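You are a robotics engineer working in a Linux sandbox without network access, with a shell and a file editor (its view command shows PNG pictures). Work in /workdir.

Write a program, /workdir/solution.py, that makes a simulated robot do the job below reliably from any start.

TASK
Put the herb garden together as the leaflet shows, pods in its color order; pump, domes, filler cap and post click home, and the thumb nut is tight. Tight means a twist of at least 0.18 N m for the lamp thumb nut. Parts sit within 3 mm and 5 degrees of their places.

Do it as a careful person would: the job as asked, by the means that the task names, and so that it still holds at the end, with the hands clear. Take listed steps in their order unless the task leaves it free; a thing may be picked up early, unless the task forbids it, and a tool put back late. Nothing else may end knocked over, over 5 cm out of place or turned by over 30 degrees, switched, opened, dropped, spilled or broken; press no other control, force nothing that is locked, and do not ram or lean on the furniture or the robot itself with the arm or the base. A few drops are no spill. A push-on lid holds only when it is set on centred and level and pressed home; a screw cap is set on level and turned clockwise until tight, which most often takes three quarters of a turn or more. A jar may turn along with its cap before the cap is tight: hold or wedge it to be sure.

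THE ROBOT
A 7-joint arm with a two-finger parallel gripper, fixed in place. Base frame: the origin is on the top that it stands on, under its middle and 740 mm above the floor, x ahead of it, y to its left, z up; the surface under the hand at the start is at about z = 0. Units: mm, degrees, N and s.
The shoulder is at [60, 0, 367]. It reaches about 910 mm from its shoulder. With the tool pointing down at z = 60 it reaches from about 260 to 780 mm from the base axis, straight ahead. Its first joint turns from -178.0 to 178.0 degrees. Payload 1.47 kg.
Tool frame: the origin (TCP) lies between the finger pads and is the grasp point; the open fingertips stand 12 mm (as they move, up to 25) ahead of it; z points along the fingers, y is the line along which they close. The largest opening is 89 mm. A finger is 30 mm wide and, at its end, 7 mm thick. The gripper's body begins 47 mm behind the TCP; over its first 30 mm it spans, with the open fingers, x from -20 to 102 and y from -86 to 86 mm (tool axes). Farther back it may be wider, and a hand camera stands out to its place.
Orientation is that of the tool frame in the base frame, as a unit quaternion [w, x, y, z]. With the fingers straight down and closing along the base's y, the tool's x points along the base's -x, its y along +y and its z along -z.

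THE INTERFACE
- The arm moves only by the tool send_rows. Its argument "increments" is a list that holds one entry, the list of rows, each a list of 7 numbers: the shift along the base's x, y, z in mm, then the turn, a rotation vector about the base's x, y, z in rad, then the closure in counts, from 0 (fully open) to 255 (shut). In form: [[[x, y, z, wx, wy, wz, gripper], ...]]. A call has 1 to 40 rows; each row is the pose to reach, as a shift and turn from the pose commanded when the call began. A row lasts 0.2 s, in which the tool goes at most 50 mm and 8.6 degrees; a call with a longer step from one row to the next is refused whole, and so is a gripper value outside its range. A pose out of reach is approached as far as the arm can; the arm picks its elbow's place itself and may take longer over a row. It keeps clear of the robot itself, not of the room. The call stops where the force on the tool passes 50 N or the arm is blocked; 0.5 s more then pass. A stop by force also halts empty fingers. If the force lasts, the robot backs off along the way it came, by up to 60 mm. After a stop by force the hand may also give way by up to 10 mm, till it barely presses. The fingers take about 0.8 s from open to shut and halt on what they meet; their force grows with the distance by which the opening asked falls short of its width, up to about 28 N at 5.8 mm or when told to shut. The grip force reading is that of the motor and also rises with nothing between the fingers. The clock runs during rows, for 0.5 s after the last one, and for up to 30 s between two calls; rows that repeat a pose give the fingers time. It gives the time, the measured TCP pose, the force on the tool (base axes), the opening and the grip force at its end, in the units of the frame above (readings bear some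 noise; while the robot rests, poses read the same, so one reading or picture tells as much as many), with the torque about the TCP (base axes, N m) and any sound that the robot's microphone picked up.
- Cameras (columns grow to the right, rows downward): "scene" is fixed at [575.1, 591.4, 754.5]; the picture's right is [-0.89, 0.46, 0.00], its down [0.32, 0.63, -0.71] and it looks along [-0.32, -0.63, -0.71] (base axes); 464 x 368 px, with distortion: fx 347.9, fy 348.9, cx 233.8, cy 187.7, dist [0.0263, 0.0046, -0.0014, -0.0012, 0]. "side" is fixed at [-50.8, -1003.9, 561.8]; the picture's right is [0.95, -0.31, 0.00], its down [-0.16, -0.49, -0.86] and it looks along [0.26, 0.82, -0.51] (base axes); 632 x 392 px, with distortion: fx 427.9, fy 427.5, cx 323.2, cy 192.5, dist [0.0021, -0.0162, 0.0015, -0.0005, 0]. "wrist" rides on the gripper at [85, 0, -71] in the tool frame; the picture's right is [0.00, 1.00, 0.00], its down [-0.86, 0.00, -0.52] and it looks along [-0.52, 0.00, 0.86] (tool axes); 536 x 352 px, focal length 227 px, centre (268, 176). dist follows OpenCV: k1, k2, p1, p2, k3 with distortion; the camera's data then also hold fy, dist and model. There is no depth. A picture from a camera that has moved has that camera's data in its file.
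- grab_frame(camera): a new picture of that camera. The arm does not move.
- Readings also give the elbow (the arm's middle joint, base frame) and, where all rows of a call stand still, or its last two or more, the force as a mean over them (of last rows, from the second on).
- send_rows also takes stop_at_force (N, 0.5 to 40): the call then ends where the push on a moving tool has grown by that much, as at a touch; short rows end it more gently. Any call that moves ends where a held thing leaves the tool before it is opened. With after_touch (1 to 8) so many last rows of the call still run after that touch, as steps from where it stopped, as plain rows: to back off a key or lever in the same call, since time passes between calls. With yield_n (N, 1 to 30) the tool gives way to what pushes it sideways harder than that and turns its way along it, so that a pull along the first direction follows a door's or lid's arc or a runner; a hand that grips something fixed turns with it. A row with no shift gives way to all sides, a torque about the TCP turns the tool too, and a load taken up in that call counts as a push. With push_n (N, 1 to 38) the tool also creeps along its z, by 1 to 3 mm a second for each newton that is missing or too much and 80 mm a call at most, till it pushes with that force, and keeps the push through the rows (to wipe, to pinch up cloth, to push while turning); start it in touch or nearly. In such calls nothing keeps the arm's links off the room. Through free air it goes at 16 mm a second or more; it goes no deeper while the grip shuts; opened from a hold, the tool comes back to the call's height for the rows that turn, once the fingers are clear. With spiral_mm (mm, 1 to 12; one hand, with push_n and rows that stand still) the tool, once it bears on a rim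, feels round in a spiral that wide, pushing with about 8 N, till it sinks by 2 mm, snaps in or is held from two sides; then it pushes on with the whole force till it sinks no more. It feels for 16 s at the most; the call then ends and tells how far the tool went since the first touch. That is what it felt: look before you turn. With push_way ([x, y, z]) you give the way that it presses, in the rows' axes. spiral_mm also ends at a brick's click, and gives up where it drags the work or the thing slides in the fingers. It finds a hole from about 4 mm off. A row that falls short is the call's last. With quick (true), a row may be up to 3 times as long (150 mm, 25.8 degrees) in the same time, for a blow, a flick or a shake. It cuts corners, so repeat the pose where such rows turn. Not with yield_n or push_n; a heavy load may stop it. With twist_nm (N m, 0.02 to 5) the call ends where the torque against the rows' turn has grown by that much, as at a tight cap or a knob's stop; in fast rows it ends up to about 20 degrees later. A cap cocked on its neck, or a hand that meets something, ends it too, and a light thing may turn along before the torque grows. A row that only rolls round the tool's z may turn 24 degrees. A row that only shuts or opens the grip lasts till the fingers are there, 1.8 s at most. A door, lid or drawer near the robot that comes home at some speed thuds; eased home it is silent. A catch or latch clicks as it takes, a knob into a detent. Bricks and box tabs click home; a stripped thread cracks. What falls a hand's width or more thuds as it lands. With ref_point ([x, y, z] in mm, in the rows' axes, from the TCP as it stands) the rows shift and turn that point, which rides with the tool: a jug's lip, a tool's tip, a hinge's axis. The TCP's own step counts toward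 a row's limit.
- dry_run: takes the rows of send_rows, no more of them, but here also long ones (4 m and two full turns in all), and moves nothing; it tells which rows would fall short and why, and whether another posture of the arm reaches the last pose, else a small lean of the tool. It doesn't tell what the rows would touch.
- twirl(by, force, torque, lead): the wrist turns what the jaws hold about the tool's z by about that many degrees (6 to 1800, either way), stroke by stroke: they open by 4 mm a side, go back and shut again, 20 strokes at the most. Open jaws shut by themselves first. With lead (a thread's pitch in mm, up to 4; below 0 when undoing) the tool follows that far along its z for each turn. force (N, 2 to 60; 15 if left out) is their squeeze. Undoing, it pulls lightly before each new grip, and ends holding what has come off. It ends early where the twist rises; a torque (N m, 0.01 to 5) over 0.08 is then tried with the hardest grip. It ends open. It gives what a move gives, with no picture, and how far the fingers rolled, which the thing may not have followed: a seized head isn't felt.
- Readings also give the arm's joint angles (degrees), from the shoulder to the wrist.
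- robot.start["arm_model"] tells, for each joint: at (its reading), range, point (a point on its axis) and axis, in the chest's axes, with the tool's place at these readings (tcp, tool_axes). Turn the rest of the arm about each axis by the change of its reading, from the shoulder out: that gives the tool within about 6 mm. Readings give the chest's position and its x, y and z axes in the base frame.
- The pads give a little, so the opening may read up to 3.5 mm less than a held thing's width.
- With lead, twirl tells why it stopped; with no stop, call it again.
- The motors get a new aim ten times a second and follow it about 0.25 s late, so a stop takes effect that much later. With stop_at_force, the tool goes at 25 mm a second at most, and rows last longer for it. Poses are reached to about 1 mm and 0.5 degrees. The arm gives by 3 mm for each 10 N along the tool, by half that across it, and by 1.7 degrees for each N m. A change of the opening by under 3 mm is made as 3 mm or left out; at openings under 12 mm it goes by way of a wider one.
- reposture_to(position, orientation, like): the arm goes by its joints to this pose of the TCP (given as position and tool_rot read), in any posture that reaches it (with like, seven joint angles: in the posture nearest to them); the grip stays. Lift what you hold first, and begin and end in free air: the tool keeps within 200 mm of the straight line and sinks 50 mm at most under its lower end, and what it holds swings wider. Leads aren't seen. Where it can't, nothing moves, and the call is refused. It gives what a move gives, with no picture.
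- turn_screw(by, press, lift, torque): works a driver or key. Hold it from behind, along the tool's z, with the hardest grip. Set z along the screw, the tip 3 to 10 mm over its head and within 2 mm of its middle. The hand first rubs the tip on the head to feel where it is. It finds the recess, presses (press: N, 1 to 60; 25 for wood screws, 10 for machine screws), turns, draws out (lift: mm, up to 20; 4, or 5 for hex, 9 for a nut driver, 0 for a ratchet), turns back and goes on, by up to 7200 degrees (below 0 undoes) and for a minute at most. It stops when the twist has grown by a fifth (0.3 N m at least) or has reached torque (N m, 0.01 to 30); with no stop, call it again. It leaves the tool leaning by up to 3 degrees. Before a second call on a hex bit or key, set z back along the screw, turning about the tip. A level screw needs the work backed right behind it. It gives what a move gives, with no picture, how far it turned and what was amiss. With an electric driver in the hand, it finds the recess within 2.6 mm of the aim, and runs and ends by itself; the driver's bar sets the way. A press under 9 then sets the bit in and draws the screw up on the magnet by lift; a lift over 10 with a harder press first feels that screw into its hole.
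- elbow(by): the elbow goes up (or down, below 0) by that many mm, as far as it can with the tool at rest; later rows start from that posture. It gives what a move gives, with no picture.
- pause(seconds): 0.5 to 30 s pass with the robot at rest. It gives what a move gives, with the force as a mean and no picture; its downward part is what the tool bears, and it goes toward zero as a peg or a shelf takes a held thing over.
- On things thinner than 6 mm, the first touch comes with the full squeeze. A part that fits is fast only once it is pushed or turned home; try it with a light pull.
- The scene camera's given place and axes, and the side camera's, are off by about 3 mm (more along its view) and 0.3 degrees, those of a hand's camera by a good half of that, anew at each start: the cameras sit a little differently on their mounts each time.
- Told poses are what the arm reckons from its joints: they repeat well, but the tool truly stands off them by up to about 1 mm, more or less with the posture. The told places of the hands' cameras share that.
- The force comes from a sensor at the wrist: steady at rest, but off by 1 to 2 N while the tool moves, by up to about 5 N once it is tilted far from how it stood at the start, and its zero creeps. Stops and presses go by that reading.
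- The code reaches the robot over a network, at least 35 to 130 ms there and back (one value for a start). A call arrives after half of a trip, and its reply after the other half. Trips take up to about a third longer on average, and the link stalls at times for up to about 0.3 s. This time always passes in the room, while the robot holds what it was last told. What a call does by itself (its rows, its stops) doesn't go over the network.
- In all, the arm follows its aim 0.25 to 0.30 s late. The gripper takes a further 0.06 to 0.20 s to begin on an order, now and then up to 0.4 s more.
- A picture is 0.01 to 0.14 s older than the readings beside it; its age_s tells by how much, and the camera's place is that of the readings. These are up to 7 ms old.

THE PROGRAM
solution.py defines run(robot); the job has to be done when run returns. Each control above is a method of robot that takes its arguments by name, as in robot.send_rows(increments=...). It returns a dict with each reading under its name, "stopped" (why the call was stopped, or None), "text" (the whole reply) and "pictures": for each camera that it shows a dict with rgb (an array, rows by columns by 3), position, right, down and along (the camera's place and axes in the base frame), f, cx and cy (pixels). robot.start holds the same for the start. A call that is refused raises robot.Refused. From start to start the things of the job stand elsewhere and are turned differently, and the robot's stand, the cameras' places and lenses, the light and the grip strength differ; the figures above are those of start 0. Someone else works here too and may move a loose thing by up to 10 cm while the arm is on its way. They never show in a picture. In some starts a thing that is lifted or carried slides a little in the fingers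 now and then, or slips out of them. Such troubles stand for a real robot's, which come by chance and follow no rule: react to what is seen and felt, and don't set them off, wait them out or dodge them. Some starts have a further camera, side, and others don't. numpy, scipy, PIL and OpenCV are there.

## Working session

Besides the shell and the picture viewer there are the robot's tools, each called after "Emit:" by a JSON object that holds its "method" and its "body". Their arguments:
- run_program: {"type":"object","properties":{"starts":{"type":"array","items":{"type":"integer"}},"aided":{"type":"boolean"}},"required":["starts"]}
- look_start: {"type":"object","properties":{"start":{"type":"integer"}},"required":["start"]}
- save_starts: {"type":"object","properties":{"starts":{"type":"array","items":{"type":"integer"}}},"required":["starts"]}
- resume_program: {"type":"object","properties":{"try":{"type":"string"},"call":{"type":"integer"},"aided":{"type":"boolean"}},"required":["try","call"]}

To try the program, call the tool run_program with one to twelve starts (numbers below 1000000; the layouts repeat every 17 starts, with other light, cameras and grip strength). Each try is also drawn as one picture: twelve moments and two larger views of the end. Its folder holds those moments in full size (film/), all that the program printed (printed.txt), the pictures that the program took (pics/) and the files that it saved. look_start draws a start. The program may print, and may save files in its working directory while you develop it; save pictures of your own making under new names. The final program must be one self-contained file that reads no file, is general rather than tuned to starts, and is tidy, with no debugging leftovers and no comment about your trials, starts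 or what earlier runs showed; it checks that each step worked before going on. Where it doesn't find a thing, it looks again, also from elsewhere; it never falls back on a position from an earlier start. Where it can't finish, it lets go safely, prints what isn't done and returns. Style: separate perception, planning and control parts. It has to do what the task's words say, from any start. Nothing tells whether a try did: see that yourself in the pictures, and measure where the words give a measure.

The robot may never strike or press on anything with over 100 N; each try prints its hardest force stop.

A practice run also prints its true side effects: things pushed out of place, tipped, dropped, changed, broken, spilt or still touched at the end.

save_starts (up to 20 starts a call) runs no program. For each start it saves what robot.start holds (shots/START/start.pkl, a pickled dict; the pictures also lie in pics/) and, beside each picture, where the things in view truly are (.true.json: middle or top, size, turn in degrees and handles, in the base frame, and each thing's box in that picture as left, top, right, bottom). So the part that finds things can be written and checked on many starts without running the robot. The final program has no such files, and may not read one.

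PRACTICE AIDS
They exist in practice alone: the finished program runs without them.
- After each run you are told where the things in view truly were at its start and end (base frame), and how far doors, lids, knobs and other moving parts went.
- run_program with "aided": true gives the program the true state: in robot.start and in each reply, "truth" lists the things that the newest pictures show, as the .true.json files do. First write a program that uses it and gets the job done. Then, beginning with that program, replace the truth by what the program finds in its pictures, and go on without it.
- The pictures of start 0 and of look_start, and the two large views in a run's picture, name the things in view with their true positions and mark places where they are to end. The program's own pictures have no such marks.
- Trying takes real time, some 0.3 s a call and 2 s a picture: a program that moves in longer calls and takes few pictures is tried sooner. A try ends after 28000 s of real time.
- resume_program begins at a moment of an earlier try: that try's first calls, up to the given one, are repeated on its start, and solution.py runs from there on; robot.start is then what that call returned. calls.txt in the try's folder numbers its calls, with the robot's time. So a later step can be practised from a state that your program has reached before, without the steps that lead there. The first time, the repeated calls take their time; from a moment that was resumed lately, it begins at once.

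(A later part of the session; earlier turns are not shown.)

```bash
cd /workdir && ls && wc -l src/* && cat build.py
```

```text
a.log
b.log
build.py
c1.log
c2.log
cache.py
cs.py
dbg.py
dev.py
drops.pkl
drops.py
e1.py
e2.py
e3.py
ed.py
ex.py
ex2.py
ex3.py
m1.py
m2.py
m3.py
m4.py
m5.py
m6.py
m7.py
m8.py
meas.py
mock.py
mont.py
o1.log
o1.py
o2.log
old
p1.py
p2.py
p3.py
p4.py
pd.py
pf.py
pics
q1.py
q2.pkl
q2.py
q3.py
q4.py
q5.pkl
q5.py
raw.py
runs
s1.py
sc
shots
show.py
solution.py
src
st.py
start0
t1.py
t10.py
t11.py
t12.py
t13.py
t14.py
t2.py
t3.py
t34.py
t4.py
t41.py
t48.py
t5.py
t50.py
t51.py
t52.py
t53.py
t54.py
t6.py
t7.py
t8.py
t9.py
up.py
v
x_debug.py
x_dry.py
x_e.py
x_e1.py
x_fault.py
x_survey.py
x_t.py
z1.py
z2.py
    21 src/a_head.py
   241 src/b_geom.py
   233 src/b_kit.py
   445 src/c_perc.py
   310 src/c_scene.py
   185 src/c_seek.py
   102 src/d_kin.py
   398 src/e_plan.py
   153 src/e_step.py
   174 src/f_ctrl.py
   480 src/g_job.py
  2742 total
import sys,glob
parts=[f for f in sorted(glob.glob('/workdir/src/*.py')) if not (len(sys.argv)>1 and '/g_' in f and 'nojob' in sys.argv)]
s=''.join(open(f).read() for f in parts)
for a in sys.argv[1:]:
    if a.endswith('.py'): s+='\n\n'+open(a).read()
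open('/workdir/solution.py','w').write(s); print(len(s.split('\n')),'lines')
```

```bash
cd /workdir && cat src/a_head.py src/b_geom.py src/b_kit.py
```

```text
"""Assembles the herb garden kit as its leaflet shows.

Parts of this file:
  1. geometry    poses and the shapes of the kit's parts
  2. perception  finding and measuring parts in the hand camera's pictures
  3. planning    arm kinematics, collision checks, choice of grasps and views
  4. control     moves, grips and guarded pushes
  5. job         the leaflet's steps, each with its check

Units are mm and N; angles are in degrees unless a name says otherwise.
A pose is a 4 x 4 matrix in the robot's base frame.
"""
import copy
import functools
import heapq
import itertools

import cv2
import numpy as np
from scipy.spatial.transform import Rotation


# =============================================================================
# 1. Geometry
# =============================================================================

UP = np.array([0.0, 0.0, 1.0])


def turn(axis, degrees):
    """Rotation matrix about one of the axes 'x', 'y', 'z'."""
    c, s = np.cos(np.radians(degrees)), np.sin(np.radians(degrees))
    i, j = {"x": (1, 2), "y": (2, 0), "z": (0, 1)}[axis]
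    rot = np.eye(3)
    rot[i, i], rot[i, j], rot[j, i], rot[j, j] = c, -s, s, c
    return rot


def pose(place=(0, 0, 0), rot=None):
    out = np.eye(4)
    out[:3, 3] = place
    if rot is not None:
        out[:3, :3] = rot
    return out


def upright(x, y, z=0.0, yaw=0.0):
    return pose((x, y, z), turn("z", yaw))


def inverse(frame):
    return pose(-frame[:3, :3].T @ frame[:3, 3], frame[:3, :3].T)


def carry(frame, points):
    """Points given in a frame, expressed in that frame's parent."""
    return np.asarray(points, float) @ frame[:3, :3].T + frame[:3, 3]


def shifted(frame, by):
    return pose(frame[:3, 3] + by, frame[:3, :3])


def raised(frame, height):
    return shifted(frame, height * UP)


def nudge(twist):
    """Small motion from three shifts (mm) and a rotation vector (degrees)."""
    return pose(twist[:3], cv2.Rodrigues(np.radians(np.asarray(twist[3:6], float)))[0])


def rotvec(rot):
    return Rotation.from_matrix(rot).as_rotvec()


def yaw_of(frame):
    return float(np.degrees(np.arctan2(frame[1, 0], frame[0, 0])))


def lean_of(frame):
    return float(np.degrees(np.arccos(np.clip(frame[2, 2], -1, 1))))


def wrap(angle, period=360.0):
    return (angle + period / 2) % period - period / 2


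def unit(vectors):
    return vectors / np.maximum(np.linalg.norm(vectors, axis=-1, keepdims=True), 1e-9)


def apart(a, b):
    """Level distance between two poses."""
    return float(np.linalg.norm(a[:2, 3] - b[:2, 3]))


def close(a, b, tolerance):
    """Whether two poses lie within a tolerance (mm, and half as many degrees) of each other."""
    error = inverse(a) @ b
    return max(np.linalg.norm(error[:3, 3]), 2 * np.degrees(np.linalg.norm(rotvec(error[:3, :3])))) < tolerance


def span(low, high, step):
    """Evenly spaced values from low to high, at most a step apart."""
    return np.linspace(low, high, int(np.ceil((high - low) / step - 1e-9)) + 1)


class Shape:
    """A thing's model: solids that hide and block, and edges that show in pictures."""

    def __init__(self):
        self.boxes = []     # (middle, half sizes, paint)
        self.cones = []     # (x, y, r0, z0, r1, z1, paint), upright frustums
        self.limbs = []     # the cones whose outline counts as an edge
        self.fillets = []   # (radius, z, rounding), the rounded rims of tops about the z axis
        self.bores = []     # (x, y, radius, z), mouths of holes
        self.points = np.zeros((0, 3))
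        self.tangents = np.zeros((0, 3))
        self.backs = np.zeros((0, 3))   # an edge shows only while the face with this normal is turned away
        self.paint = None

    def painted(self, paint):
        """Sets the paint of the solids that follow."""
        self.paint = paint
        return self

    def box(self, length, width, z0, z1, x=0.0, y=0.0):
        self.boxes.append((np.array([x, y, (z0 + z1) / 2]), np.array([length, width, z1 - z0]) / 2, self.paint))
        return self

    def cone(self, r0, z0, r1, z1, x=0.0, y=0.0, limb=0):
        self.cones.append((x, y, r0, z0, r1, z1, self.paint))
        if limb:
            self.limbs.append((x, y, r0, z0, r1, z1, limb))
        return self

    def fillet(self, radius, z, rounding):
        self.fillets.append((radius, z, rounding))
        return self

    def bore(self, radius, z, x=0.0, y=0.0):
        self.bores.append((x, y, radius, z))
        return self

    def edge(self, points, tangents, back=(0, 0, 0)):
        self.points = np.vstack([self.points, points])
        self.tangents = np.vstack([self.tangents, np.broadcast_to(tangents, points.shape)])
        self.backs = np.vstack([self.backs, np.broadcast_to(back, points.shape)])
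        return self

    def line(self, a, b, count=8, back=(0, 0, 0)):
        a, b = np.array(a, float), np.array(b, float)
        along = 0.08 + 0.84 * (np.arange(count)[:, None] + 0.5) / count
        return self.edge(a + along * (b - a), unit(b - a), back)

    def frame(self, length, width, z, x=0.0, y=0.0, counts=(5, 5), contour=0):
        """The four edges of a level rectangle. With a contour of 1 (a top's rim) or -1 (a hollow's rim) they
        count only where they stand against what is behind them."""
        a, b = length / 2, width / 2
        for s in (-1, 1):
            self.line((x - a, y + s * b, z), (x + a, y + s * b, z), counts[0], (0, s * contour, 0))
            self.line((x + s * a, y - b, z), (x + s * a, y + b, z), counts[1], (s * contour, 0, 0))
        return self

    def corners(self, length, width, z0, z1, x=0.0, y=0.0, count=4):
        """The four upright edges of a box."""
        for a, b in itertools.product((-length / 2, length / 2), (-width / 2, width / 2)):
            self.line((x + a, y + b, z0), (x + a, y + b, z1), count)
        return self

    def ring(self, radius, z, x=0.0, y=0.0, count=32):
        angle = 2 * np.pi * (np.arange(count) + 0.5) / count
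        c, s, zero = np.cos(angle), np.sin(angle), np.zeros(count)
        return self.edge(np.c_[x + radius * c, y + radius * s, zero + z], np.c_[-s, c, zero])

    def outline(self, eye):
        """Edge points and tangents for an eye at the given place in the thing's frame."""
        showing = ((eye - self.points) * self.backs).sum(axis=1) <= 0
        points, tangents = [self.points[showing]], [self.tangents[showing]]
        for x, y, r0, z0, r1, z1, count in self.limbs:
            away = max(np.hypot(eye[0] - x, eye[1] - y), 1e-6)
            cosine = (r0 + (r1 - r0) / (z1 - z0) * (eye[2] - z0)) / away
            along = (np.arange(count)[:, None] + 0.5) / count
            for side in (-1, 1) if abs(cosine) < 1 else ():
                angle = np.arctan2(eye[1] - y, eye[0] - x) + side * np.arccos(cosine)
                c, s = np.cos(angle), np.sin(angle)
                a, b = np.array([x + r0 * c, y + r0 * s, z0]), np.array([x + r1 * c, y + r1 * s, z1])
                points.append(a + along * (b - a))
                tangents.append(np.tile(unit(b - a), (count, 1)))
        for radius, z, rounding in self.fillets:
            angle = np.radians(np.arange(0, 360, 7.5))
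            outward = np.c_[np.cos(angle), np.sin(angle), 0 * angle]
            across, above = outward @ eye - (radius - rounding), eye[2] - (z - rounding)
            for side in (-1, 1):
                spread = np.arccos(rounding / np.maximum(np.hypot(across, above), rounding))
                slope = wrap(np.arctan2(above, across) + side * spread, 2 * np.pi)
                normals = np.cos(slope)[:, None] * outward + np.sin(slope)[:, None] * UP
                rim = (radius - rounding) * outward + (z - rounding) * UP + rounding * normals
                real = (slope > 0) & (slope < np.pi / 2)
                points.append(rim[real])
                tangents.append(unit(np.cross(normals, eye - rim))[real])
        return np.vstack(points), np.vstack(tangents)

    def skin(self, step):
        """Points on the solids' surfaces, about a step apart, and the paint of each."""
        patches = []
        for middle, half, paint in self.boxes:
            grid = np.stack(np.meshgrid(*(span(-h, h, step) for h in half)), axis=-1).reshape(-1, 3)
            patches.append((middle + grid[(np.abs(grid) > half - 1e-6).any(axis=1)], paint))
        for x, y, r0, z0, r1, z1, paint in self.cones:
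            levels = span(z0, z1, step)
            circles = list(zip(np.interp(levels, (z0, z1), (r0, r1)), levels))
            circles += [(r, z) for rim, z in ((r0, z0), (r1, z1)) for r in span(0, rim, step)[:-1]]
            for radius, z in circles:
                angle = span(0, 2 * np.pi, min(step / max(radius, 1e-6), 0.8))[:-1] if radius else np.zeros(1)
                patches.append((np.c_[x + radius * np.cos(angle), y + radius * np.sin(angle), z + 0 * angle], paint))
        points = np.vstack([patch for patch, _ in patches])
        paints = np.array([paint for patch, paint in patches for _ in patch], object)
        outside = self.distance(points) > -0.3
        return points[outside], paints[outside]

    def hides(self, points, eye, grow=-0.3):
        """Which of the points (in the thing's frame) this shape hides from the eye."""
        way = eye - points
        way = np.where(np.abs(way) < 1e-9, 1e-9, way)
        hidden = np.zeros(len(points), bool)
        for middle, half, _ in self.boxes:
            a, b = (middle - half - grow - points) / way, (middle + half + grow - points) / way
            first, last = np.minimum(a, b).max(axis=1), np.maximum(a, b).min(axis=1)
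            hidden |= np.maximum(first, 0) < np.minimum(last, 1)
        for x, y, r0, z0, r1, z1, _ in self.cones:
            a, b = (z0 - grow - points[:, 2]) / way[:, 2], (z1 + grow - points[:, 2]) / way[:, 2]
            first, last = np.maximum(np.minimum(a, b), 0), np.minimum(np.maximum(a, b), 1)
            slope = (r1 - r0) / (z1 - z0)
            radius, widen = r0 + grow + slope * (points[:, 2] - z0), slope * way[:, 2]
            off = points[:, :2] - (x, y)
            square = (way[:, :2] ** 2).sum(axis=1) - widen ** 2
            linear = (off * way[:, :2]).sum(axis=1) - radius * widen
            rest = (off ** 2).sum(axis=1) - radius ** 2
            deepest = np.clip(-linear / np.where(np.abs(square) < 1e-9, 1e-9, square), first, last)
            for t in (first, last, deepest):
                hidden |= (first < last) & (square * t * t + 2 * linear * t + rest < 0)
        return hidden

    def distance(self, points):
        """Distance of points (in the thing's frame) from the solids, below 0 inside."""
        beyond = [np.abs(points - middle) - half for middle, half, _ in self.boxes]
        for x, y, r0, z0, r1, z1, _ in self.cones:
            radius = np.interp(points[:, 2], (z0, z1), (r0, r1))
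            beyond.append(np.c_[np.hypot(points[:, 0] - x, points[:, 1] - y) - radius,
                                np.abs(points[:, 2] - (z0 + z1) / 2) - (z1 - z0) / 2])
        return np.min([np.linalg.norm(np.maximum(out, 0), axis=1) + np.minimum(out.max(axis=1), 0)
                       for out in beyond], axis=0)

    def bounds(self):
        """Lowest and highest corner of the box round all solids."""
        corners = [middle + s * half for middle, half, _ in self.boxes for s in (-1, 1)]
        for x, y, r0, z0, r1, z1, _ in self.cones:
            r = max(r0, r1)
            corners += [(x - r, y - r, z0), (x + r, y + r, z1)]
        return np.min(corners, axis=0), np.max(corners, axis=0)


class Kind:
    """A sort of thing: its shape, its symmetry, where the fingers may take it, and how it comes to rest.

    period   turn about its z after which it looks the same (0 if it is round)
    bands    (heading, width, x, y, lowest, highest): the jaws close to that width across that
             heading, on the line x, y between those heights
    spares   further bands, which do for moving it about but not for fitting it
    topples  (axis, degrees) by which it may lie turned after a fall
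    stance   its pose when it stands as the kit is laid out
    """

    def __init__(self, name, shape, period=360, bands=(), spares=(), topples=(), stance=np.eye(4)):
        self.name, self.shape, self.period = name, shape, period
        self.bands, self.spares, self.topples, self.stance = bands, spares, topples, stance
        self.low, self.high = shape.bounds()
        self.middle = (self.low + self.high) / 2
        self.radius = float(np.linalg.norm(self.high - self.low)) / 2

    def rests(self):
        """Its poses at rest over the table: the stance, then the toppled ones."""
        toppled = [pose(rot=turn(axis, degrees)) for axis, degrees in self.topples]
        return [self.stance, *(raised(frame, -carry(frame, self.shape.skin(3)[0])[:, 2].min()) for frame in toppled)]

    def skin(self):
        return self.shape.skin(np.clip(self.radius / 8, 5, 14))[0]

    def spins(self):
        """The turns about its z that leave it the same."""
        return [upright(0, 0, 0, yaw) for yaw in np.arange(0, 360, self.period or 15)]


class Thing:
    """A thing of some kind at some pose."""

    def __init__(self, kind, frame):
        self.kind, self.pose = kind, frame

    @property
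    def middle(self):
        return carry(self.pose, self.kind.middle)

    @property
    def stands(self):
        return self.pose[2, 2] > 0.9

    @property
    def rest(self):
        """The number of its kind's rest that is nearest to how it lies."""
        return int(np.argmax([max((rest @ spin)[2, :3] @ self.pose[2, :3] for spin in self.kind.spins)
                              for rest in self.kind.rests]))

    def distance(self, points):
        return self.kind.shape.distance(carry(inverse(self.pose), points))

    def hides(self, points, eye, grow=-0.3):
        back = inverse(self.pose)
        return self.kind.shape.hides(carry(back, points), carry(back, eye), grow)


POD_PLACES = (-108.0, -36.0, 36.0, 108.0)
POD_ROW, FRONT_ROW, SOCKET = 22.0, -35.0, 81.0
POLE = np.array([-110.0, 175.0])
POD_COLOURS = ("green", "purple", "yellow", "red")


def tank_shape():
    shape = Shape().painted("white").box(307, 126, 0, 11).box(32, 32, 0, 86, y=SOCKET).bore(10, 86, y=SOCKET)
    for s in (-1, 1):
        shape.box(309, 4, 3, 87.3, y=s * 63).box(4, 129, 3, 87.3, x=s * 153)
    shape.painted(None).box(124, 1, 23, 57, y=-65)
    for s in (-1, 1):
        for length, width, x, y, counts in ((39, 2.8, 0, s * 20.1 - 5, (5, 0)), (2.8, 23.4, s * 28, -5, (0, 4))):
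            shape.box(length, width, 11, 15.9, x, y).frame(length, width, 15.9, x, y, counts, contour=1)
            shape.frame(length, width, 11, x, y, counts, contour=-1)
        shape.line((s * 59.7, -65.3, 25.7), (s * 59.7, -65.3, 54.4), 5)
        shape.line((-60, -65.3, 40 + s * 14.4), (60, -65.3, 40 + s * 14.4), 10)
    shape.frame(310.2, 130.2, 87.3, counts=(24, 12), contour=1).frame(302, 122.1, 87.3, counts=(24, 12), contour=-1)
    shape.frame(306, 125.6, 0, counts=(12, 0), contour=-1).corners(32, 32, 0, 86, y=SOCKET)
    return shape.frame(32, 32, 86, y=SOCKET, contour=1).frame(20.6, 20.6, 86, y=SOCKET)


def deck_shape():
    shape = Shape().painted("grey").box(310, 130, 9, 13).box(60, 12, 13, 35, y=FRONT_ROW)
    shape.painted(None).box(300, 120, 0, 9)
    for x, y, radius in [(x, POD_ROW, 18.7) for x in POD_PLACES] + [(-108, FRONT_ROW, 6.8), (108, FRONT_ROW, 11.1)]:
        shape.bore(radius, 13, x, y).ring(radius, 13, x, y, count=int(radius + 8))
    return shape.frame(310, 130, 13, counts=(24, 12)).frame(59, 11, 35, y=FRONT_ROW, counts=(6, 2))


def lamp_shape():
    shape = Shape().painted("white").box(260, 48, 0, 16, y=-59).box(24, 20, 0, 16, y=-25.5).box(32, 32, 0, 24)
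    shape.frame(259, 47, 15.5, y=-59, counts=(16, 6)).frame(259, 47, 0.5, y=-59, counts=(16, 6))
    return shape.bore(7, 24).frame(32, 32, 24).frame(15, 15, 24, counts=(4, 4)).frame(32, 32, 0).corners(32, 32, 0, 24)


def pump_shape():
    shape = Shape().painted("dark").box(52, 36, 1.2, 29).box(49, 33, 0, 30)
    shape.frame(51.2, 35.4, 29.4, counts=(10, 8)).frame(51.2, 35.4, 0.8, counts=(10, 8)).corners(51, 35, 0, 29)
    return shape.painted("teal").cone(4.3, 30, 4.3, 40, limb=2).ring(4.2, 40, count=12)


def basket_shape():
    shape = Shape().painted("black").cone(14, 0, 18, 42, limb=8).cone(24.5, 42, 24.5, 45).cone(20, 45, 20, 57, limb=3)
    return shape.ring(14, 0).ring(24.5, 42, count=40).ring(24.5, 45, count=40).ring(19.4, 57.3).ring(16.8, 57.5)


def pod_shape(colour):
    shape = Shape().painted("brown").cone(11, 0, 14, 50, limb=10).ring(10.8, 0)
    return shape.painted(colour).cone(15, 50, 15, 64, limb=4).ring(15, 50).ring(15, 64)


def dome_shape():
    shape = Shape().painted("sky").cone(23.5, 0, 23.5, 25.5, limb=8).cone(23.5, 25.5, 20, 33.5).cone(20, 33.5, 12, 36.9)
    return shape.fillet(23.5, 37, 11.5).ring(23.6, 0, count=48).ring(23.6, 4.2, count=48)


def cap_shape():
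    shape = Shape().painted("blue").cone(10.5, 0, 10.5, 8.6, limb=2).cone(16, 8.6, 16, 21.8, limb=4)
    return shape.cone(16, 21.8, 14.2, 24).ring(10.5, 0, count=20).ring(16, 8.6).ring(16, 21.8).ring(14.2, 24)


def gauge_shape():
    shape = Shape().cone(4, 0, 7, 8).cone(11.1, 60.5, 11.1, 63).painted("white").cone(7, 8, 7, 60.5, limb=10)
    shape.ring(7, 8, count=20).ring(11.1, 61, count=24).ring(11.1, 63, count=16).ring(6.3, 98.5, count=20)
    for z in (72, 81, 90):
        shape.ring(6.3, z, count=10)
    return shape.painted("orange").cone(6.3, 63, 6.3, 98.5, limb=6)


def nut_shape():
    shape = Shape().painted("grey").cone(15, 0, 15, 18.7, limb=4).cone(15, 18.7, 12.1, 22)
    return shape.ring(15, 0).ring(15, 18.7).ring(12.1, 22).ring(4.6, 0, count=16)


def post_shape():
    shape = Shape().painted("metal").box(20, 20, 0, 166.5).box(14, 14, 167.5, 190.4)
    shape.painted("sky").box(20, 20, 166.5, 167.5).box(14, 14, 190.4, 191.4).cone(3.8, 191.4, 3.8, 203.5, limb=2)
    shape.corners(19.5, 19.5, 0, 167.5, count=12).frame(19.5, 19.5, 167.5).frame(19.5, 19.5, 0, counts=(10, 10))
    return shape.corners(13.5, 13.5, 167.5, 191.6).frame(13.5, 13.5, 191.6, counts=(4, 4)).ring(3, 204, count=12)


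def holder_shape():
    shape = Shape().box(120, 60, 0, 38, x=30).box(36, 36, 38, 62)
    shape.frame(120, 60, 38, x=30, counts=(12, 8)).frame(120, 60, 0, x=30, counts=(12, 8))
    return shape.corners(120, 60, 0, 38, x=30).frame(36, 36, 62).corners(36, 36, 38, 62, count=3)


def rack_shape():
    shape = Shape().box(232, 48, 0, 30)
    for x in RACK_PLACES:
        shape.ring(13, 30, x, count=20).bore(13, 30, x)
    return shape.frame(232, 48, 30, counts=(16, 5)).frame(232, 48, 0, counts=(16, 5))


def stand_shape():
    """The robot's own plate, foot, column and pole."""
    shape = Shape().box(280, 350, 58, 100, y=45).cone(130, 0, 130, 22).cone(100, 22, 100, 58)
    return shape.cone(66, 100, 66, 430, x=60).cone(30, 100, 30, 1200, *POLE)


def fingertip(opening):
    """How far the fingertips stand ahead of the TCP."""
    return float(np.sqrt(55 ** 2 - (opening / 2 - 9) ** 2) - 30)


@functools.lru_cache(maxsize=None)
def gripper_kind(opening):
    """The gripper and its camera in the tool's frame, for an opening in whole mm."""
    shape, tip, inner = Shape(), fingertip(opening), opening / 2
    knuckle = max(inner + 42, 62)
    for s in (-1, 1):
        shape.box(30, 7.5, tip - 16, tip, y=s * (inner + 3.75)).box(30, 10, tip - 40, tip - 16, y=s * (inner + 5))
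        shape.box(24, 22, tip - 62, tip - 38, y=s * (inner + 13)).box(20, 26, -66, tip - 58, y=s * (inner + 19))
    shape.box(18, 2 * knuckle, -80, -52).box(48, 104, -77, -47, x=3).box(74, 104, -150, -77)
    shape.box(24, 40, -125, -80, x=-46).box(50, 40, -112, -84, x=55)
    return Kind("gripper", shape.box(36, 42, -105, -60, x=94))


def open_fingers_shape():
    """The edges of the fully open fingers that stand out against the background, in the tool's frame."""
    shape = Shape().box(74, 104, -150, -77)
    for s in (-1, 1):
        shape.line((-14, s * 44.2, -22), (-14, s * 44.2, 6)).line((-11, s * 44.45, 11), (9, s * 44.45, 11))
        shape.line((14, s * 53.65, -26), (14, s * 53.65, -8)).line((14, s * 47.3, 12), (14, s * 51, 12), 5)
    return shape


RACK_PLACES = (-88.5, -29.5, 29.5, 88.5)
RACK_FLOOR = 5.0
LEAFLET_SIZE = (422.0, 302.0)

TANK = Kind("tank", tank_shape())
DECK = Kind("deck", deck_shape(), bands=[(heading, 12, 0, FRONT_ROW, 16, 35) for heading in (0, 180)])
LAMP = Kind("lamp", lamp_shape(), bands=[(heading, 32, 0, 0, 4, 24) for heading in (90, 270)])
PUMP = Kind("pump", pump_shape(), 180, [(0, 36, 0, 0, 15, 30), (90, 52, 0, 0, 12, 30)],
            [(0, 36, 0, 0, 4, 24), (90, 52, 0, 0, 4, 24)], [("x", 90), ("y", 90), ("x", 145)])
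BASKET = Kind("basket", basket_shape(), 0, [(0, 40, 0, 0, 46.5, 57)], [(0, 34, 0, 0, 12, 30)], [("y", 79), ("y", 180)])
PODS = {colour: Kind(colour + " pod", pod_shape(colour), 0, [(0, 30, 0, 0, 54.5, 64)], [(0, 27, 0, 0, 20, 40)],
                     [("y", 85.4), ("y", 180)]) for colour in POD_COLOURS}
DOME = Kind("dome", dome_shape(), 0, [(0, 47, 0, 0, 6, 24)], [], [("y", 90), ("y", 180)])
CAP = Kind("filler cap", cap_shape(), 0, [(0, 32, 0, 0, 10.5, 22)], [(0, 32, 0, 0, 8.8, 15)],
           [("y", 90), ("y", 57.4), ("y", 180)])
NUT = Kind("thumb nut", nut_shape(), 0, [(0, 30, 0, 0, 4, 18)], [(0, 30, 0, 0, 1, 10), (0, 30, 0, 0, 11, 19)],
           [("y", 90), ("y", 180)])
GAUGE = Kind("gauge", gauge_shape(), 0, [(0, 15, 0, 0, 74, 98)], [], [("y", 85.5)], upright(0, 0, 8))
POST = Kind("post", post_shape(), 90, [(0, 20, 0, 0, 144, 167)], [(0, 20, 0, 0, 95, 120)], [("y", 90)], upright(0, 0, 42))
HOLDER = Kind("holder", holder_shape())
RACK = Kind("rack", rack_shape(), 180)
RACK_HOLE = Kind("hole", Shape().painted("hole").cone(13, 29.5, 13, 30).ring(13, 30), 0)
LEAFLET = Kind("leaflet", Shape().painted("print").box(*LEAFLET_SIZE, -3, 0).frame(*LEAFLET_SIZE, 0, counts=(30, 24)),
               stance=pose((0, 0, 134.5), turn("x", 60)))
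LEAFLET_PROP = Kind("leaflet's prop", Shape().box(LEAFLET_SIZE[0], 45, 0, 266, y=97).box(LEAFLET_SIZE[0], 75, 0, 130, y=38))
WALL = Kind("wall", Shape().box(4000, 200, -100, 1500, y=100))
OPEN_FINGERS = Kind("fingers", open_fingers_shape())
STAND = Kind("stand", stand_shape())
TABLE = Kind("table", Shape().box(4000, 4000, -100, 0))

# How many there are of each kind.
KIT = {LEAFLET: 1, TANK: 1, DECK: 1, LAMP: 1, PUMP: 1, BASKET: 4, **{pod: 1 for pod in PODS.values()},
       DOME: 4, CAP: 1, NUT: 1, GAUGE: 1, POST: 1, RACK: 1, HOLDER: 1}
LARGE, SMALL = (LEAFLET, TANK, DECK, LAMP), (PUMP, BASKET, *PODS.values(), DOME, CAP, NUT)
IN_HOLDER = {POST: POST.stance, GAUGE: upright(65, 0) @ GAUGE.stance}

# The heights of the flat tops on which a part may rest.
FLOORS = {TABLE: (0.0,), TANK: (11.0, 87.3), DECK: (13.0,), LAMP: (16.0,), RACK: (RACK_FLOOR, 30.0), HOLDER: (38.0,)}

# Where the leaflet's fifth panel draws the pods' caps, on the sheet.
LEAFLET_PODS = np.array([(-169.0, 5.0, 0), (-155.3, 0.3, 0), (-141.6, -4.4, 0), (-127.9, -9.1, 0)])
```

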